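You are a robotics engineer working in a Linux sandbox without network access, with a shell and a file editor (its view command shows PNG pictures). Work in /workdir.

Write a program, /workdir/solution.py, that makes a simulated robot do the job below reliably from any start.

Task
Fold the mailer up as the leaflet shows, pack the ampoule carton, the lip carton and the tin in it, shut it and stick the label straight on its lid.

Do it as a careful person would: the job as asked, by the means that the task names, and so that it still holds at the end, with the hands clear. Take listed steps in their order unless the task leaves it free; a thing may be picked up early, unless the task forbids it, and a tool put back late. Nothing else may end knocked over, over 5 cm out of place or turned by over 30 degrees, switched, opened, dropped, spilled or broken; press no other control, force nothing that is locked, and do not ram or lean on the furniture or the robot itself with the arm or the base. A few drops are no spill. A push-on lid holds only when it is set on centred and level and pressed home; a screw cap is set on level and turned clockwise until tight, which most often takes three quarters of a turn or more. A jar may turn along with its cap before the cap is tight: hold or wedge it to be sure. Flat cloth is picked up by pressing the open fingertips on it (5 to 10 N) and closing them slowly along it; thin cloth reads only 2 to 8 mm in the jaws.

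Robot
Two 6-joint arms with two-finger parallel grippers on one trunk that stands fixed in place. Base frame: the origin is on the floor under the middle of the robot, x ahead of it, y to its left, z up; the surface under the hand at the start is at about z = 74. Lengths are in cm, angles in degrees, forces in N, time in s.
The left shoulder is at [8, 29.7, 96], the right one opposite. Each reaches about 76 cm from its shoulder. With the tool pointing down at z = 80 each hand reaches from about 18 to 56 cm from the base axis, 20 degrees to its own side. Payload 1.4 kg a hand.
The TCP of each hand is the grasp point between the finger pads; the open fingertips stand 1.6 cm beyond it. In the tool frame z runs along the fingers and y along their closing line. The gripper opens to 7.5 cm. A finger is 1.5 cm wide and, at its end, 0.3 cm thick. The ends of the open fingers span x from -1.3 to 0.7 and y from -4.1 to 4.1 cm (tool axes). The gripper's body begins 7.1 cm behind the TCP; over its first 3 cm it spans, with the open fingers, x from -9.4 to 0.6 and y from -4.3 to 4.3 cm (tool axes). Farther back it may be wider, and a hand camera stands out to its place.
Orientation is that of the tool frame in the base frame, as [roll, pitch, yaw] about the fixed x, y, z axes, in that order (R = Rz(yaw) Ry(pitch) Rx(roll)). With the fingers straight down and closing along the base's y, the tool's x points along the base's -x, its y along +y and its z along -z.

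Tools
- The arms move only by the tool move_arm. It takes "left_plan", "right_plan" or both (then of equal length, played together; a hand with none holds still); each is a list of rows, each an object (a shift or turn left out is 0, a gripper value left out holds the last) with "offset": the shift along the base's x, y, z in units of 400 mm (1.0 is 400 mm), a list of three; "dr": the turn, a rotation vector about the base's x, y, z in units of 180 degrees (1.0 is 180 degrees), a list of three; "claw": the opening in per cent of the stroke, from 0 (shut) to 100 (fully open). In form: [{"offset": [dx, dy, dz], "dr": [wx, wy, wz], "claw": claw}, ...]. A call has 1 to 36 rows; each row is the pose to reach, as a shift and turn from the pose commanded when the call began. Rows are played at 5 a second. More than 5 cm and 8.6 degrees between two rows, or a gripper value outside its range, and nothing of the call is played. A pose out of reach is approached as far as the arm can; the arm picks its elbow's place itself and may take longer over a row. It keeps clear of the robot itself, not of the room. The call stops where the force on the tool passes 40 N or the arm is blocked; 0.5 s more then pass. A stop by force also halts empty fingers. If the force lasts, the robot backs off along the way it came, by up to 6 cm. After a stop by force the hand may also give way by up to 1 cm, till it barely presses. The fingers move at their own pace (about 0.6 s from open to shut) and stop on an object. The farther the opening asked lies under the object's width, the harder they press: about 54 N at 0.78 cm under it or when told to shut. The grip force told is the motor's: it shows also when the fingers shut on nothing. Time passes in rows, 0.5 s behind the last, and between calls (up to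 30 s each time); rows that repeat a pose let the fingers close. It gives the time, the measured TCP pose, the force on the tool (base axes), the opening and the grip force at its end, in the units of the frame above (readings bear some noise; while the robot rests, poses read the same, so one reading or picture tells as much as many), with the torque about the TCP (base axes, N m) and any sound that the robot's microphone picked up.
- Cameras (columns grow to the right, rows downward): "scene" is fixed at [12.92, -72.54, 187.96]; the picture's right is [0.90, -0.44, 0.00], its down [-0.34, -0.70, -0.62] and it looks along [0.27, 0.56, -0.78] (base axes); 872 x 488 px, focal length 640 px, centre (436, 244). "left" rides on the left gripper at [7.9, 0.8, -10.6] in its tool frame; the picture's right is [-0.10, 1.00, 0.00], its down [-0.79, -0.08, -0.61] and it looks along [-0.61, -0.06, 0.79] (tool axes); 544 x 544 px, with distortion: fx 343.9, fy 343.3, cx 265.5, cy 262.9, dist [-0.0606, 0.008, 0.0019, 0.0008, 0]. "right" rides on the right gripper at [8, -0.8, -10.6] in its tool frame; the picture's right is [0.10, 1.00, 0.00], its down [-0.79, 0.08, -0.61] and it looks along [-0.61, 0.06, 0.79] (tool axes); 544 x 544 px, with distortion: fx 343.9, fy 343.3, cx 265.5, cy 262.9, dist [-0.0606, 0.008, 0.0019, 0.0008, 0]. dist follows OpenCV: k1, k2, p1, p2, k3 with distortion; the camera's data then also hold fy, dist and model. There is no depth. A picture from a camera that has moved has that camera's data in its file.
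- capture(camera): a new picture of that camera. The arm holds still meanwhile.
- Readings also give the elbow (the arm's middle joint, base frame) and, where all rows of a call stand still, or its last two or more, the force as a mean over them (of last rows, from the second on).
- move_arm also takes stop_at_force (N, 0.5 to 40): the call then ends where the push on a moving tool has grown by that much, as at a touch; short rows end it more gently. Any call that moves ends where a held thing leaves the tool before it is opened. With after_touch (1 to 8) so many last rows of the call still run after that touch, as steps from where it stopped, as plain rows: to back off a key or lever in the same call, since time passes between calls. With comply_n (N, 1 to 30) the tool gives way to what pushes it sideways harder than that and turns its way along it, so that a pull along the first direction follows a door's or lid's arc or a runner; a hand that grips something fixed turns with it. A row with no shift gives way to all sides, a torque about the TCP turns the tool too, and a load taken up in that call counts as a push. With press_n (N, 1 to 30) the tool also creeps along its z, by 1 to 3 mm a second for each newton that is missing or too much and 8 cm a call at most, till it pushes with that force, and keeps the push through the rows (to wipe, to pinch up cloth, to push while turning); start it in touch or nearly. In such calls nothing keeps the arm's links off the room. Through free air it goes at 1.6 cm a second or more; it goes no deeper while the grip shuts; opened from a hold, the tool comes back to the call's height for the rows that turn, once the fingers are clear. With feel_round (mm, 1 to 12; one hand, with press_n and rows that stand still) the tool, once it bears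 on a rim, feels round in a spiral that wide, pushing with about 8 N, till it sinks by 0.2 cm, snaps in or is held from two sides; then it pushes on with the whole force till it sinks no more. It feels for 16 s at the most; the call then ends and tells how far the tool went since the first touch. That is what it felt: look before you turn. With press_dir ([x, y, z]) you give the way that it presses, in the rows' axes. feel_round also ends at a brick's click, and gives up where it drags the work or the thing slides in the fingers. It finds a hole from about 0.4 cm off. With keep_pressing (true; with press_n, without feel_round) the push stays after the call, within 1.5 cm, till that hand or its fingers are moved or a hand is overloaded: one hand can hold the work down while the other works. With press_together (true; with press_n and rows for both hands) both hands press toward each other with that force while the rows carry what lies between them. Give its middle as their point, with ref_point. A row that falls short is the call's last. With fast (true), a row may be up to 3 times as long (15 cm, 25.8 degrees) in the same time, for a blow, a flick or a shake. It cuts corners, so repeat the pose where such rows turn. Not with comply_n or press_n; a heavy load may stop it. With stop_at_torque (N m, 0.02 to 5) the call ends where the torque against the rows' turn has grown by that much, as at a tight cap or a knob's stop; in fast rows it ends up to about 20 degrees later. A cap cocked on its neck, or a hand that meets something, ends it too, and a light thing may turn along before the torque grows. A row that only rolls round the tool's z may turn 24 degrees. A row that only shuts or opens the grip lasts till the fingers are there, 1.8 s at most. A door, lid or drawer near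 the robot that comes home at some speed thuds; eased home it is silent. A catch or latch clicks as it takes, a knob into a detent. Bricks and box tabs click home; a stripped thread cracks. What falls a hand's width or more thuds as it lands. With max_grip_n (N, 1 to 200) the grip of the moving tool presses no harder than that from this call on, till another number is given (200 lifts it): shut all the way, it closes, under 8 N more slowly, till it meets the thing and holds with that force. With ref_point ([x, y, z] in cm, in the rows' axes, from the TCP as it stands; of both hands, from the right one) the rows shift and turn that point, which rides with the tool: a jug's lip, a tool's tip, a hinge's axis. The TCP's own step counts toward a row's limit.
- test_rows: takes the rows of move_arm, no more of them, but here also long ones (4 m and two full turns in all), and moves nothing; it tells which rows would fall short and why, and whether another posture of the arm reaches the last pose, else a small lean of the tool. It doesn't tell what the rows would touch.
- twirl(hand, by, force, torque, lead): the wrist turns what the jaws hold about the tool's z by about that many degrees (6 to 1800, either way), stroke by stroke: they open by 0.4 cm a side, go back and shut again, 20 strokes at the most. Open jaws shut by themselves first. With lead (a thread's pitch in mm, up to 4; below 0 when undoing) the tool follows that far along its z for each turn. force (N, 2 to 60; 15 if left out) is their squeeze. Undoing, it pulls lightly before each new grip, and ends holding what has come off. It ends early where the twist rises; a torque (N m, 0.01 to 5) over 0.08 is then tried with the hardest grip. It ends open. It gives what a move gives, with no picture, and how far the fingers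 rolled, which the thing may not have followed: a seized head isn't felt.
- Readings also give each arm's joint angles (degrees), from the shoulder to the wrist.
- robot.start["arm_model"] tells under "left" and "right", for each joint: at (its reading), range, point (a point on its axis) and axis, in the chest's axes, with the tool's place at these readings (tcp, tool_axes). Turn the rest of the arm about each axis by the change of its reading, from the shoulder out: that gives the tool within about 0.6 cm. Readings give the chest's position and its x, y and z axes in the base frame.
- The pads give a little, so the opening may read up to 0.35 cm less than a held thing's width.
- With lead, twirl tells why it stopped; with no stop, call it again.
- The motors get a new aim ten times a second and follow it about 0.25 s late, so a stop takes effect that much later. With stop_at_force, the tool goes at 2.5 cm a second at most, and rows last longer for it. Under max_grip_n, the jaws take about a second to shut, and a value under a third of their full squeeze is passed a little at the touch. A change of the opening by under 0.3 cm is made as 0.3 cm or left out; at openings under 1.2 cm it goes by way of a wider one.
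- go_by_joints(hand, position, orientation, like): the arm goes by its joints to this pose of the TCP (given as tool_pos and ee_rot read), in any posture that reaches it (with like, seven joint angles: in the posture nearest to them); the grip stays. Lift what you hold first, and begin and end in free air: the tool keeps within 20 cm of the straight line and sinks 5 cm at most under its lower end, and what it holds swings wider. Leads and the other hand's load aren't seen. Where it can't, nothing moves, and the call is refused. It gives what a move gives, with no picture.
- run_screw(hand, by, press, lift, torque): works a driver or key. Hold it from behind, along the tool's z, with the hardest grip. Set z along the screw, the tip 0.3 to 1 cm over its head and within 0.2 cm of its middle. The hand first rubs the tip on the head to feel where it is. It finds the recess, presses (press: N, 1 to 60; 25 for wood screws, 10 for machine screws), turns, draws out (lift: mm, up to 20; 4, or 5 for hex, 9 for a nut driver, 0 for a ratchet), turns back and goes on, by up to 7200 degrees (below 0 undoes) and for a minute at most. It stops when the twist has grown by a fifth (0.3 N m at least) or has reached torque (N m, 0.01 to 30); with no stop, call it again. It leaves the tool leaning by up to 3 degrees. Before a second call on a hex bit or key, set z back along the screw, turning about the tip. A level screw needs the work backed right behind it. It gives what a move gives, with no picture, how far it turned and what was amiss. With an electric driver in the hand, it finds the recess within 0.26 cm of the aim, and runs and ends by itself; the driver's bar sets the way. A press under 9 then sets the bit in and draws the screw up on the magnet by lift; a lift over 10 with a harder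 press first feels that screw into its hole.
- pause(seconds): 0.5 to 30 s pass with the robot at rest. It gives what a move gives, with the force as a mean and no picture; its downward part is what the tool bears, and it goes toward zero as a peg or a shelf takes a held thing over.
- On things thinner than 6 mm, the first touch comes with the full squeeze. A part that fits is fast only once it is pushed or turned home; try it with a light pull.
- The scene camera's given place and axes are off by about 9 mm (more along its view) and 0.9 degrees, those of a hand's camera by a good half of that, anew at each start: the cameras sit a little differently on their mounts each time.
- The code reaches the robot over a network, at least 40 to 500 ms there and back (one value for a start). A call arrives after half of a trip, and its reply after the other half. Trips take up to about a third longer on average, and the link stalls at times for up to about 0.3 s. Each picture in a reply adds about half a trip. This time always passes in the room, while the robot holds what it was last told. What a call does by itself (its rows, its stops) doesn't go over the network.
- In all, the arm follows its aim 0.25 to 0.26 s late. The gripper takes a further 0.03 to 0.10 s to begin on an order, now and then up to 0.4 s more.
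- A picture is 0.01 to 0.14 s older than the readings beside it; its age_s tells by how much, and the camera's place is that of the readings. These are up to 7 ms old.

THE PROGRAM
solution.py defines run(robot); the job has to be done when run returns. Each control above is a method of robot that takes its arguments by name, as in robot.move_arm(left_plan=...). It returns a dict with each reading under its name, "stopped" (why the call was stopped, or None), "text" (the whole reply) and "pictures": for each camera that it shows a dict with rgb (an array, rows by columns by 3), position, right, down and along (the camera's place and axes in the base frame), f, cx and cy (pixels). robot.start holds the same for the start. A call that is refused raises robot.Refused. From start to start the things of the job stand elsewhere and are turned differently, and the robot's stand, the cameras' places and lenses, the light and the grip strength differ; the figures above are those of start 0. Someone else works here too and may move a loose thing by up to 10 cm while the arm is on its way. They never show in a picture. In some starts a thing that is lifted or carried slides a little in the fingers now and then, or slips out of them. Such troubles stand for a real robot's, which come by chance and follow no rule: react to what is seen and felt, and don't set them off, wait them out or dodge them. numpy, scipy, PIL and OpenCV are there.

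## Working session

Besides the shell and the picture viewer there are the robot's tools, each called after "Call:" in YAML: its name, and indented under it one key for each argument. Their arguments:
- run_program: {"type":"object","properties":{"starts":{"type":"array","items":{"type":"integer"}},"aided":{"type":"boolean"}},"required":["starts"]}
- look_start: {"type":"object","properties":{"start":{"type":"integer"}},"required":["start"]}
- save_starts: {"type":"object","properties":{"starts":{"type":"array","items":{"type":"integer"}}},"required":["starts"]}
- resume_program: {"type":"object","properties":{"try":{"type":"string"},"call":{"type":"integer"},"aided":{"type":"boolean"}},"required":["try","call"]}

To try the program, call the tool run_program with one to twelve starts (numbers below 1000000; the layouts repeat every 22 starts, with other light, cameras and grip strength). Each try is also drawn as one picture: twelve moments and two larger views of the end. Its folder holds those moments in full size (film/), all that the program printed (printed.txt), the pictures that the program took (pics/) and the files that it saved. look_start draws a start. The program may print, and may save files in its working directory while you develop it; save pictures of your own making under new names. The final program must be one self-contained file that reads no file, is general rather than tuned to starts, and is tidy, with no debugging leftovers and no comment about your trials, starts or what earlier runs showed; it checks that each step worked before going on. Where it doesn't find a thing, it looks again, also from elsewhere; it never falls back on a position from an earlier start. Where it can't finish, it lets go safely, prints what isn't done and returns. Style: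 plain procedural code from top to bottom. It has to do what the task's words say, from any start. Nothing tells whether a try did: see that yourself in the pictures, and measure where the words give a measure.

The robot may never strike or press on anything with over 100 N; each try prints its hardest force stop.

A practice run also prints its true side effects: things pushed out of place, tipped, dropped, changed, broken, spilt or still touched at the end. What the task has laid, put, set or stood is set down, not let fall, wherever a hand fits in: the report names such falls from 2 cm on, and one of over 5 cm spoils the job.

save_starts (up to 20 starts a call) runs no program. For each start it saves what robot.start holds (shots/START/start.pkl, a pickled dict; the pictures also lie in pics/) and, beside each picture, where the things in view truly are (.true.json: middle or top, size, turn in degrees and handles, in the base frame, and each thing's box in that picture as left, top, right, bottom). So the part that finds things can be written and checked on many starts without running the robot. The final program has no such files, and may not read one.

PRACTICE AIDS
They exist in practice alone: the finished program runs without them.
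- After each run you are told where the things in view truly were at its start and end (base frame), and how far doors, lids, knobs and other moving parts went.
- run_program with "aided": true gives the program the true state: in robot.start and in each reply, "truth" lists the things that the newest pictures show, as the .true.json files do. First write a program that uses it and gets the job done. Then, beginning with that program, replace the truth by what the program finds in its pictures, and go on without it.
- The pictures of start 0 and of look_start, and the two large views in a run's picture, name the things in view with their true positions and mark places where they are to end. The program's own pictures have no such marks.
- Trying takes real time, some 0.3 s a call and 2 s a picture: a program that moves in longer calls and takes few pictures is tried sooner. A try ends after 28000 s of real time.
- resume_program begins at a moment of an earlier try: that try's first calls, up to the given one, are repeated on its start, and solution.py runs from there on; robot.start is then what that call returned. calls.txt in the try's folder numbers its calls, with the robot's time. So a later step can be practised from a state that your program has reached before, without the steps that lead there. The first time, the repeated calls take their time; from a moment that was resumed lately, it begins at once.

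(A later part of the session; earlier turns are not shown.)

Call:
run_program:
  starts: [2,11,10,20,15,14]
  aided: true

```text
start 2: the program ran to its end; ended at 90 s after 53 calls; force stops 0; side effects: gift is still touched; picture: runs/069_start2/film.png
truly, at the start (base frame, cm): mailer middle [33.9, -6.2, 74.1], turned -92.0 degrees; ampoule carton middle [49.5, 28.5, 75.2], turned -88.0 degrees; mailer inside top [34.3, -6.2, 74.3], turned -92.0 degrees; lip carton middle [31.5, 28.5, 75.2], turned -88.0 degrees; tin middle [38.8, 28.5, 75.2], turned -90.0 degrees; label middle [41.7, -43.3, 81.5], turned -69.0 degrees; mailer front wall middle [24.9, -5.9, 74.1], turned to 0.0 degrees (shut 90.0, open 0.0); mailer right front ear middle [24.6, -18.4, 74.1], turned to -0.0 degrees (shut 90.0, open 0.0); mailer left inner wall middle [34.7, 15.0, 74.1], turned to 0.0 degrees (shut 90.0, open 0.0); mailer left wall top middle [34.5, 11.3, 74.1], turned to 0.0 degrees (shut 90.0, open 0.0); mailer right outer wall middle [33.4, -19.9, 74.1], turned to -0.0 degrees (shut 90.0, open 0.0); mailer left front ear middle [25.5, 6.6, 74.1], turned to -0.0 degrees (shut 90.0, open 0.0); mailer left outer wall middle [34.4, 7.6, 74.1], turned to -0.0 degrees (shut 90.0, open 0.0); mailer back wall middle [43.0, -6.5, 74.1], turned to -0.0 degrees (shut 90.0, open 0.0); mailer right wall top middle [33.3, -23.6, 74.1], turned to 0.0 degrees (shut 90.0, open 0.0); mailer right back ear middle [42.4, -19.0, 74.1], turned to 0.0 degrees (shut 90.0, open 0.0)
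truly, at the end (base frame, cm): mailer middle [37.0, -6.6, 74.1], turned -91.0 degrees; ampoule carton middle [49.5, 28.5, 75.2], turned -88.0 degrees; mailer inside top [37.4, -6.7, 74.3], turned -91.0 degrees; lip carton middle [31.5, 28.5, 75.2], turned -88.0 degrees; tin middle [38.8, 28.5, 75.2], turned -90.0 degrees; label middle [41.7, -43.3, 81.5], turned -69.0 degrees; mailer back wall middle [46.1, -6.8, 74.1], turned to 0.0 degrees (shut 90.0, open 0.0); mailer left back ear middle [46.2, 5.7, 74.1], turned to 0.0 degrees (shut 90.0, open 0.0); mailer left outer wall middle [37.3, 7.1, 74.2], turned to 0.0 degrees (shut 90.0, open 0.0); mailer front wall middle [28.0, -6.5, 74.2], turned to 0.1 degrees (shut 90.0, open 0.0); mailer right front ear middle [27.9, -19.0, 74.2], turned to 0.1 degrees (shut 90.0, open 0.0); mailer lid middle [55.0, -7.0, 74.2], turned to -0.0 degrees (shut 90.0, open 0.0); mailer left wall top middle [37.4, 10.8, 74.2], turned to -0.1 degrees (shut 90.0, open 0.0); mailer left front ear middle [28.3, 6.0, 74.2], turned to 0.0 degrees (shut 90.0, open 0.0); mailer right back ear middle [45.7, -19.3, 74.2], turned to 0.1 degrees (shut 90.0, open 0.0); mailer right outer wall middle [36.8, -20.4, 74.1], turned to 0.0 degrees (shut 90.0, open 0.0)
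truly, parts that move: mailer front wall turns from 90 (shut) to 0 (open) degrees: 0 at the start, 0 to 0.1 on the way, 0.1 at the end; mailer right front ear turns from 90 (shut) to 0 (open) degrees: -0 at the start, -0 to 0.1 on the way, 0.1 at the end; mailer left inner wall turns from 90 (shut) to 0 (open) degrees: 0 at the start, 0 to 0.1 on the way, 0.1 at the end; mailer left wall top turns from 90 (shut) to 0 (open) degrees: 0 at the start, -0.1 to 0 on the way, -0.1 at the end; mailer right outer wall turns from 90 (shut) to 0 (open) degrees: -0 at the start, -0 to -0 on the way, 0 at the end; mailer left front ear turns from 90 (shut) to 0 (open) degrees: -0 at the start, -0 to -0 on the way, 0 at the end; mailer left outer wall turns from 90 (shut) to 0 (open) degrees: -0 at the start, -0 to -0 on the way, 0 at the end; mailer back wall turns from 90 (shut) to 0 (open) degrees: -0 at the start, -0 to -0 on the way, 0 at the end

start 11: the program ran to its end; ended at 171 s after 93 calls; force stops 0; side effects: none; picture: runs/069_start11/film.png
truly, at the start (base frame, cm): mailer middle [47.5, 4.0, 74.1], turned 141.0 degrees; ampoule carton middle [37.2, 31.7, 75.2], turned 149.0 degrees; mailer inside top [47.3, 3.7, 74.3], turned 141.0 degrees; lip carton middle [46.8, 46.8, 75.2], turned 149.0 degrees; tin middle [42.9, 40.7, 75.2], turned 147.0 degrees; label middle [47.3, -34.1, 81.5], turned -83.0 degrees; mailer right inner wall middle [31.0, 17.3, 74.1], turned to 0.0 degrees (shut 90.0, open 0.0); mailer right wall top middle [33.9, 15.0, 74.1], turned to 0.0 degrees (shut 90.0, open 0.0); label feeder middle [51.5, -33.5, 77.7], turned -83.0 degrees; mailer right outer wall middle [36.8, 12.6, 74.1], turned to -0.0 degrees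 (shut 90.0, open 0.0); mailer right front ear middle [43.3, 18.8, 74.1], turned to -0.0 degrees (shut 90.0, open 0.0); goods tray middle [41.2, 38.0, 74.6], turned 147.0 degrees; mailer tuck flap middle [31.0, -16.6, 74.1], turned to -0.0 degrees (shut 90.0, open 0.0); mailer right back ear middle [32.2, 4.9, 74.1], turned to 0.0 degrees (shut 90.0, open 0.0); mailer left lid wing middle [45.5, -17.3, 74.1], turned to 0.0 degrees (shut 90.0, open 0.0); mailer lid middle [36.3, -10.0, 74.1], turned to -0.0 degrees (shut 90.0, open 0.0)
truly, at the end (base frame, cm): mailer middle [37.8, -4.1, 74.2], turned -101.0 degrees; ampoule carton middle [37.2, 31.7, 75.2], turned 149.0 degrees; mailer inside top [38.2, -4.2, 74.3], turned -101.0 degrees; lip carton middle [46.8, 46.8, 75.2], turned 149.0 degrees; tin middle [42.9, 40.7, 75.2], turned 147.0 degrees; label middle [47.3, -34.1, 81.5], turned -83.0 degrees; mailer right outer wall middle [35.2, -17.6, 74.2], turned to 0.0 degrees (shut 90.0, open 0.0); mailer left front ear middle [31.5, 9.9, 74.2], turned to 0.1 degrees (shut 90.0, open 0.0); mailer right front ear middle [26.7, -14.7, 74.2], turned to 0.3 degrees (shut 90.0, open 0.0); mailer right wall top middle [34.4, -21.3, 74.2], turned to 0.4 degrees (shut 90.0, open 0.0); mailer right inner wall middle [33.7, -24.9, 74.2], turned to -0.0 degrees (shut 90.0, open 0.0); mailer left wall top middle [41.2, 13.0, 74.2], turned to 0.1 degrees (shut 90.0, open 0.0); mailer left inner wall middle [41.9, 16.6, 74.2], turned to 0.1 degrees (shut 90.0, open 0.0); mailer left outer wall middle [40.5, 9.3, 74.1], turned to -0.0 degrees (shut 90.0, open 0.0); mailer right back ear middle [44.1, -18.1, 74.2], turned to 0.1 degrees (shut 90.0, open 0.0); mailer front wall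 middle [29.0, -2.4, 74.2], turned to 0.1 degrees (shut 90.0, open 0.0)
truly, parts that move: mailer right inner wall turns from 90 (shut) to 0 (open) degrees: 0 at the start, 0 to 0 on the way, -0 at the end; mailer right wall top turns from 90 (shut) to 0 (open) degrees: 0 at the start, 0 to 0.4 on the way, 0.4 at the end; mailer right outer wall turns from 90 (shut) to 0 (open) degrees: -0 at the start, -0 to 0.1 on the way, 0 at the end; mailer right front ear turns from 90 (shut) to 0 (open) degrees: -0 at the start, -0 to 0.4 on the way, 0.3 at the end; mailer tuck flap turns from 90 (shut) to 0 (open) degrees: -0 at the start, -0 to 0.9 on the way, 0.7 at the end; mailer right back ear turns from 90 (shut) to 0 (open) degrees: 0 at the start, 0 to 0.4 on the way, 0.1 at the end; mailer left lid wing turns from 90 (shut) to 0 (open) degrees: 0 at the start, 0 to 0.2 on the way, 0.2 at the end; mailer lid turns from 90 (shut) to 0 (open) degrees: -0 at the start, -0 to 0.1 on the way, -0 at the end

start 10: the program ran to its end; ended at 194 s after 106 calls; force stops 0; side effects: gift is still touched; gift front is still touched; picture: runs/069_start10/film.png
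truly, at the start (base frame, cm): mailer middle [41.5, 10.0, 74.1], turned 138.0 degrees; ampoule carton middle [49.7, 43.6, 75.2], turned -85.0 degrees; mailer inside top [41.2, 9.7, 74.3], turned 138.0 degrees; lip carton middle [31.7, 42.7, 75.2], turned -85.0 degrees; tin middle [39.0, 43.0, 75.2], turned -87.0 degrees; label middle [41.8, -27.6, 81.5], turned -81.0 degrees; label feeder middle [46.1, -27.0, 77.7], turned -81.0 degrees; mailer right front ear middle [38.3, 25.0, 74.1], turned to -0.0 degrees (shut 90.0, open 0.0); mailer right inner wall middle [25.9, 24.3, 74.1], turned to 0.0 degrees (shut 90.0, open 0.0); mailer right wall top middle [28.6, 21.8, 74.1], turned to 0.0 degrees (shut 90.0, open 0.0); mailer right outer wall middle [31.3, 19.3, 74.1], turned to -0.0 degrees (shut 90.0, open 0.0); goods tray middle [42.2, 43.2, 74.6], turned -87.0 degrees; mailer right back ear middle [26.2, 11.9, 74.1], turned to 0.0 degrees (shut 90.0, open 0.0); mailer front wall middle [47.6, 16.7, 74.1], turned to 0.0 degrees (shut 90.0, open 0.0); mailer left lid wing middle [38.0, -11.1, 74.1], turned to 0.0 degrees (shut 90.0, open 0.0); mailer tuck flap middle [23.6, -9.5, 74.1], turned to -0.0 degrees (shut 90.0, open 0.0)
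truly, at the end (base frame, cm): mailer middle [37.1, 6.7, 74.1], turned -94.0 degrees; ampoule carton middle [49.7, 43.6, 75.2], turned -85.0 degrees; mailer inside top [37.5, 6.7, 74.3], turned -94.0 degrees; lip carton middle [31.7, 42.7, 75.2], turned -85.0 degrees; tin middle [39.0, 43.0, 75.2], turned -87.0 degrees; label middle [66.0, 6.5, 74.3], turned -147.0 degrees; mailer front wall middle [28.1, 7.3, 74.3], turned to 3.2 degrees (shut 90.0, open 0.0); mailer back wall middle [46.1, 6.1, 74.2], turned to 0.1 degrees (shut 90.0, open 0.0); mailer right front ear middle [27.4, -5.2, 74.3], turned to 0.1 degrees (shut 90.0, open 0.0); mailer left outer wall middle [38.0, 20.4, 74.1], turned to 0.0 degrees (shut 90.0, open 0.0); mailer right outer wall middle [36.2, -7.0, 74.2], turned to 0.7 degrees (shut 90.0, open 0.0); mailer lid middle [55.0, 5.5, 74.2], turned to -0.1 degrees (shut 90.0, open 0.0); mailer left wall top middle [38.3, 24.1, 74.2], turned to 0.2 degrees (shut 90.0, open 0.0); mailer left front ear middle [29.0, 19.8, 74.4], turned to 0.4 degrees (shut 90.0, open 0.0); mailer right back ear middle [45.2, -6.4, 74.2], turned to 0.3 degrees (shut 90.0, open 0.0); mailer left lid wing middle [55.8, 17.2, 74.2], turned to 0.2 degrees (shut 90.0, open 0.0)
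truly, parts that move: mailer right front ear turns from 90 (shut) to 0 (open) degrees: -0 at the start, -0 to 0.1 on the way, 0.1 at the end; mailer right inner wall turns from 90 (shut) to 0 (open) degrees: 0 at the start, 0 to 0 on the way, -0 at the end; mailer right wall top turns from 90 (shut) to 0 (open) degrees: 0 at the start, -0.2 to 0 on the way, -0.2 at the end; mailer right outer wall turns from 90 (shut) to 0 (open) degrees: -0 at the start, -0 to 0.7 on the way, 0.7 at the end; mailer right back ear turns from 90 (shut) to 0 (open) degrees: 0 at the start, 0 to 0.3 on the way, 0.3 at the end; mailer front wall turns from 90 (shut) to 0 (open) degrees: 0 at the start, 0 to 12.7 on the way, 3.2 at the end; mailer left lid wing turns from 90 (shut) to 0 (open) degrees: 0 at the start, 0 to 0.2 on the way, 0.2 at the end; mailer tuck flap turns from 90 (shut) to 0 (open) degrees: -0 at the start, -0 to 0.3 on the way, 0.3 at the end

start 20: the program ran to its end; ended at 281 s after 136 calls; force stops 0; side effects: gift is still touched; picture: runs/069_start20/film.png
truly, at the start (base frame, cm): mailer middle [47.5, 1.1, 74.1], turned 9.0 degrees; ampoule carton middle [54.5, 43.5, 75.2], turned -88.0 degrees; mailer inside top [47.5, 1.5, 74.3], turned 9.0 degrees; lip carton middle [36.5, 43.5, 75.2], turned -88.0 degrees; tin middle [43.8, 43.5, 75.2], turned -90.0 degrees; label middle [45.9, -29.1, 81.5], turned -95.0 degrees; mailer left inner wall middle [26.6, -2.2, 74.1], turned to 0.0 degrees (shut 90.0, open 0.0); mailer left wall top middle [30.3, -1.6, 74.1], turned to 0.0 degrees (shut 90.0, open 0.0); mailer left outer wall middle [34.0, -1.1, 74.1], turned to -0.0 degrees (shut 90.0, open 0.0); mailer left front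 ear middle [36.6, -9.7, 74.1], turned to -0.0 degrees (shut 90.0, open 0.0); mailer left back ear middle [33.8, 7.9, 74.1], turned to 0.0 degrees (shut 90.0, open 0.0); mailer left lid wing middle [33.1, 17.0, 74.1], turned to 0.0 degrees (shut 90.0, open 0.0); mailer front wall middle [49.0, -7.8, 74.1], turned to 0.0 degrees (shut 90.0, open 0.0); mailer back wall middle [46.1, 10.1, 74.1], turned to -0.0 degrees (shut 90.0, open 0.0); mailer lid middle [44.7, 18.8, 74.1], turned to -0.0 degrees (shut 90.0, open 0.0); goods tray middle [47.0, 43.5, 74.6], turned -90.0 degrees
truly, at the end (base frame, cm): mailer middle [40.2, 3.8, 74.1], turned -79.0 degrees; ampoule carton middle [54.5, 43.5, 75.2], turned -88.0 degrees; mailer inside top [40.6, 3.9, 74.3], turned -79.0 degrees; lip carton middle [36.5, 43.5, 75.2], turned -88.0 degrees; tin middle [43.8, 43.5, 75.2], turned -90.0 degrees; label middle [45.9, -29.1, 81.5], turned -95.0 degrees; mailer front wall middle [31.3, 2.1, 74.2], turned to 0.2 degrees (shut 90.0, open 0.0); mailer back wall middle [49.1, 5.5, 74.2], turned to 0.1 degrees (shut 90.0, open 0.0); mailer right front ear middle [33.7, -10.1, 74.2], turned to 0.2 degrees (shut 90.0, open 0.0); mailer left back ear middle [46.6, 17.8, 74.2], turned to 0.3 degrees (shut 90.0, open 0.0); mailer left outer wall middle [37.6, 17.3, 74.2], turned to 0.1 degrees (shut 90.0, open 0.0); mailer lid middle [57.8, 7.1, 74.2], turned to -0.1 degrees (shut 90.0, open 0.0); mailer left wall top middle [36.9, 21.0, 74.2], turned to 0.1 degrees (shut 90.0, open 0.0); mailer left front ear middle [29.1, 14.5, 74.2], turned to 0.3 degrees (shut 90.0, open 0.0); mailer right back ear middle [51.2, -6.8, 74.2], turned to 0.4 degrees (shut 90.0, open 0.0); mailer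 right outer wall middle [42.7, -9.7, 74.2], turned to 0.4 degrees (shut 90.0, open 0.0)
truly, parts that move: mailer left inner wall turns from 90 (shut) to 0 (open) degrees: 0 at the start, 0 to 0 on the way, -0 at the end; mailer left wall top turns from 90 (shut) to 0 (open) degrees: 0 at the start, 0 to 0.4 on the way, 0.1 at the end; mailer left outer wall turns from 90 (shut) to 0 (open) degrees: -0 at the start, -0 to 0.2 on the way, 0.1 at the end; mailer left front ear turns from 90 (shut) to 0 (open) degrees: -0 at the start, -0 to 0.3 on the way, 0.3 at the end; mailer left back ear turns from 90 (shut) to 0 (open) degrees: 0 at the start, 0 to 0.3 on the way, 0.3 at the end; mailer left lid wing turns from 90 (shut) to 0 (open) degrees: 0 at the start, 0 to 0.1 on the way, 0.1 at the end; mailer front wall turns from 90 (shut) to 0 (open) degrees: 0 at the start, 0 to 14.7 on the way, 0.2 at the end; mailer back wall turns from 90 (shut) to 0 (open) degrees: -0 at the start, -0 to 0.5 on the way, 0.1 at the end

start 15: the program ran to its end; ended at 190 s after 110 calls; force stops 1, the hardest at 40 N; side effects: gift is still touched; picture: runs/069_start15/film.png
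truly, at the start (base frame, cm): mailer middle [39.1, -0.8, 74.1], turned -144.0 degrees; ampoule carton middle [49.5, 33.5, 75.2], turned -88.0 degrees; mailer inside top [39.3, -1.1, 74.3], turned -144.0 degrees; lip carton middle [31.5, 33.5, 75.2], turned -88.0 degrees; tin middle [38.8, 33.5, 75.2], turned -90.0 degrees; label middle [41.0, -38.1, 81.5], turned -79.0 degrees; label feeder middle [45.2, -37.3, 77.7], turned -79.0 degrees; goods tray middle [42.0, 33.5, 74.6], turned -90.0 degrees; mailer right lid wing middle [40.2, -22.2, 74.1], turned to 0.0 degrees (shut 90.0, open 0.0); mailer left front ear middle [43.9, 13.8, 74.1], turned to -0.0 degrees (shut 90.0, open 0.0); mailer front wall middle [33.7, 6.5, 74.1], turned to 0.0 degrees (shut 90.0, open 0.0); mailer right back ear middle [34.2, -15.4, 74.1], turned to 0.0 degrees (shut 90.0, open 0.0); mailer right inner wall middle [22.0, -13.3, 74.1], turned to 0.0 degrees (shut 90.0, open 0.0); mailer left outer wall middle [50.2, 7.3, 74.1], turned to -0.0 degrees (shut 90.0, open 0.0); mailer right front ear middle [23.7, -1.0, 74.1], turned to -0.0 degrees (shut 90.0, open 0.0); mailer right wall top middle [24.9, -11.1, 74.1], turned to 0.0 degrees (shut 90.0, open 0.0)
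truly, at the end (base frame, cm): mailer middle [46.1, -1.4, 74.1], turned -92.0 degrees; ampoule carton middle [49.5, 33.5, 75.2], turned -88.0 degrees; mailer inside top [46.5, -1.4, 74.3], turned -92.0 degrees; tin middle [38.8, 33.5, 75.2], turned -90.0 degrees; label middle [41.0, -38.1, 81.5], turned -79.0 degrees; mailer front wall middle [37.1, -1.0, 74.2], turned to 0.7 degrees (shut 90.0, open 0.0); mailer left front ear middle [37.7, 11.5, 74.2], turned to 0.1 degrees (shut 90.0, open 0.0); mailer left outer wall middle [46.7, 12.3, 74.2], turned to 0.0 degrees (shut 90.0, open 0.0); mailer right front ear middle [36.7, -13.5, 74.2], turned to 0.1 degrees (shut 90.0, open 0.0); mailer back wall middle [55.2, -1.8, 74.1], turned to -0.0 degrees (shut 90.0, open 0.0); mailer left wall top middle [46.8, 16.1, 74.2], turned to 0.0 degrees (shut 90.0, open 0.0); mailer left back ear middle [55.5, 10.7, 74.2], turned to 0.1 degrees (shut 90.0, open 0.0); mailer right outer wall middle [45.5, -15.1, 74.1], turned to -0.0 degrees (shut 90.0, open 0.0); mailer left inner wall middle [47.0, 19.7, 74.2], turned to -0.0 degrees (shut 90.0, open 0.0); mailer right back ear middle [54.5, -14.3, 74.2], turned to 0.2 degrees (shut 90.0, open 0.0); mailer right wall top middle [45.4, -18.9, 74.2], turned to 0.1 degrees (shut 90.0, open 0.0)
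truly, parts that move: mailer right lid wing turns from 90 (shut) to 0 (open) degrees: 0 at the start, 0 to 0.1 on the way, 0.1 at the end; mailer left front ear turns from 90 (shut) to 0 (open) degrees: -0 at the start, -0 to 0.1 on the way, 0.1 at the end; mailer front wall turns from 90 (shut) to 0 (open) degrees: 0 at the start, 0 to 4.9 on the way, 0.7 at the end; mailer right back ear turns from 90 (shut) to 0 (open) degrees: 0 at the start, 0 to 0.2 on the way, 0.2 at the end; mailer right inner wall turns from 90 (shut) to 0 (open) degrees: 0 at the start, 0 to 0 on the way, -0 at the end; mailer left outer wall turns from 90 (shut) to 0 (open) degrees: -0 at the start, -0 to -0 on the way, 0 at the end; mailer right front ear turns from 90 (shut) to 0 (open) degrees: -0 at the start, -0 to 0.1 on the way, 0.1 at the end; mailer right wall top turns from 90 (shut) to 0 (open) degrees: 0 at the start, 0 to 0.4 on the way, 0.1 at the end

start 14: the program ran to its end; ended at 156 s after 92 calls; force stops 0; side effects: gift is still touched; picture: runs/069_start14/film.png
truly, at the start (base frame, cm): mailer middle [34.9, -8.5, 74.1], turned -114.0 degrees; ampoule carton middle [49.5, 23.5, 75.2], turned -88.0 degrees; mailer inside top [35.2, -8.6, 74.3], turned -114.0 degrees; lip carton middle [31.5, 23.5, 75.2], turned -88.0 degrees; tin middle [38.8, 23.5, 75.2], turned -90.0 degrees; label middle [42.3, -46.7, 81.5], turned -100.0 degrees; mailer right outer wall middle [29.2, -21.0, 74.1], turned to -0.0 degrees (shut 90.0, open 0.0); mailer right front ear middle [21.6, -16.2, 74.1], turned to -0.0 degrees (shut 90.0, open 0.0); mailer front wall middle [26.6, -4.8, 74.1], turned to 0.0 degrees (shut 90.0, open 0.0); mailer right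 wall top middle [27.7, -24.4, 74.1], turned to 0.0 degrees (shut 90.0, open 0.0); mailer right back ear middle [37.9, -23.5, 74.1], turned to 0.0 degrees (shut 90.0, open 0.0); mailer back wall middle [43.1, -12.2, 74.1], turned to -0.0 degrees (shut 90.0, open 0.0); mailer left front ear middle [31.8, 6.6, 74.1], turned to -0.0 degrees (shut 90.0, open 0.0); mailer right inner wall middle [26.2, -27.8, 74.1], turned to 0.0 degrees (shut 90.0, open 0.0); goods tray middle [42.0, 23.5, 74.6], turned -90.0 degrees; mailer left inner wall middle [43.5, 10.9, 74.1], turned to 0.0 degrees (shut 90.0, open 0.0)
truly, at the end (base frame, cm): mailer middle [38.8, -11.7, 74.1], turned -91.0 degrees; ampoule carton middle [49.5, 23.5, 75.2], turned -88.0 degrees; mailer inside top [39.2, -11.7, 74.3], turned -91.0 degrees; lip carton middle [31.5, 23.5, 75.2], turned -88.0 degrees; tin middle [38.8, 23.5, 75.2], turned -90.0 degrees; label middle [42.3, -46.7, 81.5], turned -100.0 degrees; mailer front wall middle [29.8, -11.6, 74.2], turned to 0.5 degrees (shut 90.0, open 0.0); mailer back wall middle [47.9, -11.8, 74.2], turned to 0.0 degrees (shut 90.0, open 0.0); mailer right front ear middle [29.8, -24.1, 74.2], turned to 0.3 degrees (shut 90.0, open 0.0); mailer left back ear middle [47.8, 0.8, 74.2], turned to 0.4 degrees (shut 90.0, open 0.0); mailer left outer wall middle [38.9, 2.1, 74.2], turned to 0.3 degrees (shut 90.0, open 0.0); mailer left wall top middle [39.0, 5.8, 74.2], turned to -0.1 degrees (shut 90.0, open 0.0); mailer lid middle [56.8, -11.8, 74.2], turned to -0.0 degrees (shut 90.0, open 0.0); mailer left front ear middle [30.0, 0.9, 74.2], turned to 0.2 degrees (shut 90.0, open 0.0); mailer right back ear middle [47.6, -24.3, 74.2], turned to 0.1 degrees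 (shut 90.0, open 0.0); mailer right outer wall middle [38.7, -25.4, 74.2], turned to 0.5 degrees (shut 90.0, open 0.0)
truly, parts that move: mailer right outer wall turns from 90 (shut) to 0 (open) degrees: -0 at the start, -0 to 0.6 on the way, 0.5 at the end; mailer right front ear turns from 90 (shut) to 0 (open) degrees: -0 at the start, -0 to 0.3 on the way, 0.3 at the end; mailer front wall turns from 90 (shut) to 0 (open) degrees: 0 at the start, 0 to 2.6 on the way, 0.5 at the end; mailer right wall top turns from 90 (shut) to 0 (open) degrees: 0 at the start, 0 to 0.4 on the way, 0 at the end; mailer right back ear turns from 90 (shut) to 0 (open) degrees: 0 at the start, 0 to 0.1 on the way, 0.1 at the end; mailer back wall turns from 90 (shut) to 0 (open) degrees: -0 at the start, -0 to 0.1 on the way, 0 at the end; mailer left front ear turns from 90 (shut) to 0 (open) degrees: -0 at the start, -0 to 0.2 on the way, 0.2 at the end; mailer right inner wall turns from 90 (shut) to 0 (open) degrees: 0 at the start, 0 to 0 on the way, -0 at the end
```

```bash
cd /workdir && for s in 2 10 14 15 20 11; do echo "--- $s"; grep -v "^ *fit.* ok\|cap [lr]\|^#" runs/069_start$s/log.txt | cut -c1-190; done
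```

```text
--- 2
edge 17.0 goal [ 37.3  -7.  -90. ] [ 40.88 -43.45 -68.79] [41.7, -43.3, 81.5]
== laid t=78.5
   TEXT  ['left hand out of reach, approached as far as the arm can: row 6 (row 6: the arm would meet the other arm; short by 2.5 cm and 4.0 degrees)'] [-2.1, 4.4, 15.3] [-0.6, -5.1, -0.6]
FAILED a hand was stopped on its way
--- 10
edge 18.0 goal [ 37.3   6.  -90. ] [ 41.61 -27.55 -80.33] [41.8, -27.6, 81.5]
  choose drag r {'lean': 15, 'forward': 0, 'yaw': 0} cost 23.3 margin 30 q3 80 strain 10 room -0.2 (0.3s) cloud -0.2 ball 43 row 16/20 at [-21.  26.   8.] table 7.8 beam 1.3 arm 30.8
  choose drag r {'lean': 15, 'forward': 0, 'yaw': 0} cost 17.2 margin 19 q3 54 strain 10 room -0.1 (0.4s) cloud -0.1 ball 43 row 11/20 at [-15.  30.   8.] table 7.8 beam 4.5 arm 31.8
== laid t=142.9
== held t=155.4
  B floor  0.24 edge -0.27   5.2(8)   5.4(7)  12.7(7)  11.4(2) in 0.5 36.4,7.0,-98 t0 fw:11
B40 floor  0.24 edge -0.35   6.4(7)   0.2(8)   6.4(7)   0.5(0) in 1.2 36.7,6.9,-96 t0 
  C floor  0.20 edge -0.75   6.0(8)   1.0(1)   1.0(-0)   1.0(0)   1.0(0) in 3.1 37.1,6.7,-94 t0 
rest   1.0
   TEXT  ['right hand out of reach, approached as far as the arm can: row 3 (row 3: the arm would meet the other arm; short by 0.3 cm and 1.0 degrees)'] [3.0, 0.0, 19.1] [-8.8, 2.8, 2.7]
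D FAILED a hand was stopped on its way
FAILED bent
--- 14
edge 17.0 goal [ 37.3 -12.  -90. ] [ 41.03 -46.4  -99.87] [42.3, -46.7, 81.5]
== laid t=53.5
== held t=65.7
  B floor  0.07 edge -0.35  -0.0(4)  -0.0(2)  -0.0(3)  -0.0(1) in 2.9 37.9,-11.6,-95 t0 
B40 floor  0.08 edge -0.50  -0.0(-2)  -0.0(-3)  -0.0(-2)  -0.0(-3) in 3.4 37.9,-11.6,-94 t0 
  C floor  0.02 edge -0.63   1.0(3)   1.0(1)   1.0(3)   1.0(3)   1.0(-2) in 3.3 38.3,-11.6,-93 t0 
rest   1.0
   TEXT  ['right hand out of reach, approached as far as the arm can: row 3 (row 3: the arm would meet the other arm; short by 1.2 cm and 2.0 degrees)'] [4.6, -0.8, 18.2] [-12.0, -2.5, 3.2]
D FAILED a hand was stopped on its way
   TEXT  ['right hand out of reach, approached as far as the arm can: row 4 (row 4: the arm would meet the other arm; short by 1.2 cm and 2.0 degrees)'] [3.8, -0.5, 18.2] [-1.4, -0.8, 2.8]
E FAILED a hand was stopped on its way
   TEXT  ['right hand out of reach, approached as far as the arm can: row 2 (row 2: the arm would meet the other arm; short by 0.5 cm and 0.0 degrees)'] [4.1, -0.4, 17.8] [-8.9, 0.9, -3.6]
G FAILED a hand was stopped on its way
   TEXT  ['right hand out of reach, approached as far as the arm can: row 4 (row 4: the arm would meet the other arm; short by 2.9 cm and 5.0 degrees)'] [3.9, -0.6, 18.8] [-0.9, -0.5, -1.7]
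B FAILED a hand was stopped on its way
B40 floor  0.10 edge -0.80   0.3(1)   0.3(3) in 4.3 38.7,-11.7,-91 t0 
  C floor  0.07 edge -0.80   0.4(2)   0.4(2) in 4.4 38.7,-11.7,-91 t0 
   TEXT  ['right hand out of reach, approached as far as the arm can: row 3 (row 3: the arm would meet the other arm; short by 1.2 cm and 2.0 degrees)'] [5.3, -0.8, 19.1] [-13.0, -2.6, 1.5]
D FAILED a hand was stopped on its way
   TEXT  ['right hand out of reach, approached as far as the arm can: row 4 (row 4: the arm would meet the other arm; short by 1.6 cm and 3.0 degrees)'] [3.3, 0.3, 19.0] [1.4, 2.0, 1.2]
E FAILED a hand was stopped on its way
  G floor  0.08 edge -0.80   0.5(-2)   0.5(-3) in 2.9 38.8,-11.7,-91 t0 
== end t=155.8
--- 15
edge 17.0 goal [ 37.3  -2.  -90. ] [ 39.17 -38.37 -78.33] [41.0, -38.1, 81.5]
== laid t=70.6
== held t=83.0
   TEXT stopped in row 1 (left hand): the force on the tool passed its limit at 40  [] [2.9, -0.9, 0.8] [-2.1, 0.2, 1.7]
B FAILED a hand was stopped on its way
B40 floor  0.31 edge -0.80   0.4(-7)   0.4(-7)   0.4(-7)   0.4(-4) in 4.2 42.1,-1.4,-92 t0 
  C floor  0.29 edge -0.80   0.3(-2)   0.3(-4)   0.3(-5)   0.3(-7)   0.3(-5) in 4.1 42.1,-1.4,-92 t0 
   TEXT  ['right hand out of reach, approached as far as the arm can: row 3 (row 3: the arm would meet the other arm; short by 0.4 cm and 1.0 degrees)'] [0.5, 0.7, 1.7] [-2.9, -1.6, -0.1]
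D FAILED a hand was stopped on its way
  E floor  0.32 edge -0.80   0.0(-5)   0.0(-5)   0.0(-5)   0.0(-5) in 4.1 43.7,-1.2,-93 t0 
  G floor  0.25 edge -0.80  -0.0(-2)   0.0(-8)   0.0(-8)   0.0(-6) in 4.0 43.7,-1.2,-93 t0 
  B floor  0.27 edge -0.80   0.5(-17)   0.5(-13) in 4.7 43.7,-1.2,-93 t0 
B40 floor  0.25 edge -0.80   0.5(-15)   0.5(-11) in 4.7 43.7,-1.2,-93 t0 
  C floor  0.27 edge -0.80   0.2(-16)   0.2(-14) in 4.7 43.7,-1.2,-93 t0 
   TEXT  ['right hand out of reach, approached as far as the arm can: row 3 (row 3: the arm would meet the other arm; short by 0.5 cm and 1.0 degrees)'] [0.4, 0.2, 1.6] [-9.5, -4.5, 8.5]
D FAILED a hand was stopped on its way
  E floor  0.47 edge -0.80   0.7(-14)   0.7(-13) in 6.6 46.1,-1.4,-92 t0 
rest   0.7
   TEXT  ['right hand out of reach, approached as far as the arm can: row 1 (row 1: the arm would meet the other arm; short by 1.3 cm and 1.0 degrees)'] [1.9, -0.5, 1.3] [-1.5, 0.5, 2.2]
G FAILED a hand was stopped on its way
== end t=189.8
--- 20
edge 23.0 goal [ 38.8   4.  -90. ] [ 45.54 -29.1  -94.15] [45.9, -29.1, 81.5]
== laid t=126.6
== held t=140.7
  B floor  0.18 edge -0.31   5.1(8)   5.3(8)  12.2(7)  10.8(2) in 0.6 39.3,3.8,-84 t0 fw:11
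B40 floor  0.17 edge -0.44   7.1(8)   7.1(7)  13.6(7)  10.9(2) in 1.1 39.7,3.8,-81 t0 fw:11
  C floor  0.14 edge -0.80   5.9(7)   0.4(1)   0.4(-0)   0.4(1)   0.4(-1) in 3.6 39.9,3.8,-80 t0 
  D floor  0.21 edge -0.80   6.6(7)   8.5(7)  14.7(7)  12.0(2) in 1.4 40.0,3.8,-80 t0 fw:12
  E floor  0.07 edge -0.80  -0.0(0)  -0.0(-0)  -0.0(-0)  -0.0(0) in 2.7 40.0,3.8,-80 t0 
  G floor  0.13 edge -0.80   7.9(8)   5.2(7)   6.0(7)   0.7(1) in 1.7 40.0,3.8,-80 t0 
rest   0.7
  B floor  0.19 edge -0.80  14.3(6)  11.5(1) in 1.5 40.0,3.8,-80 t0 fw:12
B40 floor  0.18 edge -0.80  -0.0(0)  -0.0(-2) in 3.7 40.0,3.8,-80 t0 
  C floor  0.13 edge -0.80   0.2(0)   0.2(-1) in 3.6 40.1,3.8,-80 t0 
  D floor  0.18 edge -0.80  14.1(7)  10.9(2) in 1.5 40.1,3.8,-80 t0 fw:11
  E floor  0.07 edge -0.80  -0.0(0)  -0.0(1) in 2.7 40.1,3.8,-80 t0 
  G floor  0.12 edge -0.80   7.3(7)   0.2(1) in 1.9 40.2,3.8,-79 t0 
== end t=281.1
--- 11
edge 22.0 goal [ 37.8  -5.  -90. ] [ 46.85 -33.44 -81.65] [47.3, -34.1, 81.5]
  choose drag l {'lean': 25, 'forward': -10, 'yaw': 0} cost 3.6 margin 27 q3 78 strain 5 room 0.6 (0.2s) cloud 5.7 ball 46 row 7/20 at [ 19. -11.   2.] table 5.4 beam 0.6
  choose drag r {'lean': 25, 'forward': -10, 'yaw': 0} cost 5.3 margin 31 q3 98 strain 12 room 0.4 (0.2s) cloud 3.7 ball 22 row 9/16 at [-9. 25.  6.] table 5.4 beam 0.4 arm 21.4
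FAILED the blank could not be laid straight
```

```bash
cd /workdir && grep "drag\|fit l\|hold_down" runs/069_start2/log.txt | awk 'NR>3' | cut -c1-130 | awk '!/tip [-0-9. ]+ (1\.[5-9]|2\.[0-9]|9\.[0-9]|10\.[0-9]) err/' | head -24;  echo; grep "drag" runs/069_start11/log.txt | cut -c1-130 | awk '!/tip [-0-9. ]+ (9\.[0-9]|10\.[0-9]|8\.[0-9]) err/' | head -40
```

```text
#16 drag l tip 20.0 3.2 0.8 err -0.2 -0.2 0.3 F 1 3 -4 g0.0 | 35.7,-6.4,-91 t0 
#16 drag r tip 13.8 3.9 0.8 err -0.3 -0.7 0.3 F -1 -0 -3 g0.0 | 35.7,-6.4,-91 t0 
   fit l ok sh 0.68 st 0.04 n779 cam 0.0 0.2 M 34.8 -6.7 -91 (d -0.9 -0.3 -0.2)
#25 drag l tip 20.2 2.0 0.8 err -0.1 -0.1 0.3 F 1 -1 -2 g0.0 | 36.5,-6.5,-91 t0 
#25 drag r tip 13.7 2.2 0.6 err -0.3 -0.7 0.1 F 1 0 -3 g0.0 | 36.5,-6.5,-91 t0 
   fit l ok sh 0.69 st 0.03 n753 cam 0.0 0.1 M 35.6 -6.8 -91 (d -0.9 -0.3 -0.0)
#34 drag l tip 20.4 1.0 0.7 err 0.0 -0.3 0.2 F 0 3 -3 g0.0 | 36.7,-6.6,-91 t0 
#34 drag r tip 13.7 1.3 0.6 err -0.3 -0.6 0.1 F 1 -0 -2 g0.0 | 36.7,-6.6,-91 t0 
   fit l ok sh 0.67 st 0.03 n812 cam 0.0 0.1 M 35.8 -6.9 -91 (d -0.9 -0.3 -0.2)
#43 drag l tip 20.4 0.8 0.7 err -0.1 -0.3 0.2 F 2 -1 -0 g0.0 | 37.0,-6.6,-91 t0 
#43 drag r tip 13.7 1.1 0.6 err -0.2 -0.6 0.1 F 1 3 -3 g0.0 | 37.0,-6.6,-91 t0 
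   fit l ok sh 0.68 st 0.03 n776 cam 0.0 0.0 M 36.1 -6.9 -91 (d -0.9 -0.3 -0.2)
   fit l ok sh 0.60 st 0.01 n859 cam 0.3 0.1 M 36.4 -7.2 -91 (d -0.6 -0.6 -0.3)
#53 hold_down l tip 2.2 3.3 0.3 err 0.2 -0.5 -0.1 F 4 -2 15 g0.0 | 37.0,-6.6,-91 t0 

  choose drag l {'lean': 25, 'forward': -10, 'yaw': 0} cost 3.6 margin 27 q3 78 strain 5 room 0.6 (0.2s) cloud 5.7 ball 46 row 7/2
#15 drag l tip -12.8 -8.8 1.7 err -0.3 0.1 -0.3 F 0 0 2 g0.0 | 47.5,4.0,141 t0 
#15 drag r tip -11.3 18.2 2.0 err 0.2 0.3 -0.1 F -0 -3 2 g0.0 | 47.5,4.0,141 t0 
#16 drag l tip -17.1 10.6 1.0 err -0.0 -0.4 0.5 F 3 -2 -2 g0.0 | 39.7,-1.9,170 t0 
#16 drag r tip -16.8 20.5 0.6 err 0.6 -0.5 -0.0 F 6 2 -2 g0.0 | 39.7,-1.9,170 t0 
  choose drag r {'lean': 25, 'forward': -10, 'yaw': 0} cost 5.3 margin 31 q3 98 strain 12 room 0.4 (0.2s) cloud 3.7 ball 22 row 9/
#24 drag l tip -0.2 -8.9 2.1 err -0.2 0.1 0.1 F 0 -1 3 g0.0 | 39.7,-1.9,170 t0 
#24 drag r tip 11.4 18.1 1.6 err -0.0 0.1 -0.4 F -0 0 3 g0.0 | 39.7,-1.9,170 t0 
#25 drag l tip -6.6 -13.8 0.8 err 0.6 0.0 0.3 F 1 1 -2 g0.0 | 41.0,-0.5,172 t0 
#25 drag r tip 3.2 14.8 0.8 err 1.1 -0.2 0.3 F -0 -0 -3 g0.0 | 41.0,-0.5,172 t0 
#33 drag l tip -0.2 -9.1 2.0 err -0.2 -0.0 -0.0 F -1 0 3 g0.0 | 41.0,-0.5,172 t0 
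#33 drag r tip 11.7 18.0 1.9 err 0.2 0.1 -0.1 F 1 -0 2 g0.0 | 41.0,-0.5,172 t0 
#34 drag l tip -7.5 -12.5 0.8 err 0.6 -0.0 0.3 F 1 1 -4 g0.0 | 40.5,0.1,173 t0 
#34 drag r tip 4.0 16.2 0.9 err 0.8 -0.1 0.4 F -2 -0 -3 g0.0 | 40.5,0.1,173 t0 
#42 drag l tip -0.0 -9.1 1.9 err -0.0 -0.0 -0.1 F -2 -1 2 g0.0 | 40.5,0.1,173 t0 
#42 drag r tip 11.4 18.1 1.8 err -0.0 0.1 -0.2 F -0 0 3 g0.0 | 40.5,0.1,173 t0 
#43 drag l tip -7.3 -11.7 0.7 err 0.0 0.3 0.2 F 1 1 -3 g0.0 | 40.0,0.6,174 t0 
#43 drag r tip 3.3 16.4 1.3 err 0.6 -0.5 0.8 F -1 -2 -2 g0.0 | 40.0,0.6,174 t0 
#51 drag l tip -0.1 -9.0 1.9 err -0.1 0.1 -0.1 F 1 1 3 g0.0 | 40.0,0.6,174 t0 
#51 drag r tip 11.9 18.2 1.8 err 0.4 0.2 -0.2 F 3 1 2 g0.0 | 40.0,0.6,174 t0 
#52 drag l tip -5.6 -9.3 0.8 err 0.8 -0.1 0.3 F -0 -1 -2 g0.0 | 39.2,1.2,178 t0 
#52 drag r tip 2.8 19.4 1.1 err 0.8 -0.4 0.6 F -2 -0 -3 g0.0 | 39.2,1.2,178 t0 
#60 drag l tip -0.1 -9.1 1.8 err -0.1 -0.1 -0.2 F -0 1 2 g0.0 | 39.2,1.2,178 t0 
#60 drag r tip 11.6 18.1 1.9 err 0.2 0.2 -0.1 F 2 -0 3 g0.0 | 39.2,1.2,178 t0 
#61 drag l tip -5.2 -9.0 0.7 err 0.2 -0.2 0.2 F -0 -0 -1 g0.0 | 38.5,2.3,-159 t0 
#61 drag r tip 3.2 19.9 0.8 err 1.6 -0.4 0.3 F -1 0 -2 g0.0 | 38.5,2.3,-159 t0 
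#69 drag l tip 12.2 -9.1 1.8 err -0.2 -0.2 -0.2 F -3 -1 3 g0.0 | 38.5,2.3,-159 t0 
#69 drag r tip 12.9 9.0 1.8 err 0.5 0.1 -0.1 F 1 0 3 g0.0 | 38.5,2.3,-159 t0 
#70 drag l tip 0.8 -11.9 0.9 err 0.5 0.2 0.3 F 1 -1 -3 g0.0 | 35.2,-0.2,-131 t0 
#70 drag r tip 10.4 15.9 0.6 err 0.3 -0.7 0.1 F 2 -1 -3 g0.0 | 35.2,-0.2,-131 t0 
#78 drag l tip 12.4 -9.1 1.8 err -0.0 -0.2 -0.2 F -0 -0 3 g0.0 | 35.2,-0.2,-131 t0 
#78 drag r tip 12.5 8.8 1.8 err 0.0 -0.1 -0.2 F 1 -0 3 g0.0 | 35.2,-0.2,-131 t0 
#79 drag l tip 8.3 -7.8 0.9 err 0.4 0.0 0.4 F 0 -3 1 g0.0 | 37.7,-2.8,-115 t0 
#79 drag r tip 9.5 16.6 0.6 err 0.3 -0.9 0.2 F -1 1 -1 g0.0 | 37.7,-2.8,-115 t0 
#87 drag l tip 13.9 -0.2 2.0 err 0.2 -0.2 0.0 F -1 1 3 g0.0 | 37.7,-2.8,-115 t0 
#87 drag r tip 14.0 -0.1 1.8 err 0.3 -0.1 -0.2 F 1 2 3 g0.0 | 37.7,-2.8,-115 t0 
#88 drag l tip 10.8 -3.4 0.8 err 0.3 0.6 0.3 F 1 2 -2 g0.0 | 37.8,-4.1,-101 t0 
#88 drag r tip 14.2 6.2 0.6 err -0.3 -1.2 0.2 F -0 -0 -3 g0.0 | 37.8,-4.1,-101 t0 
```

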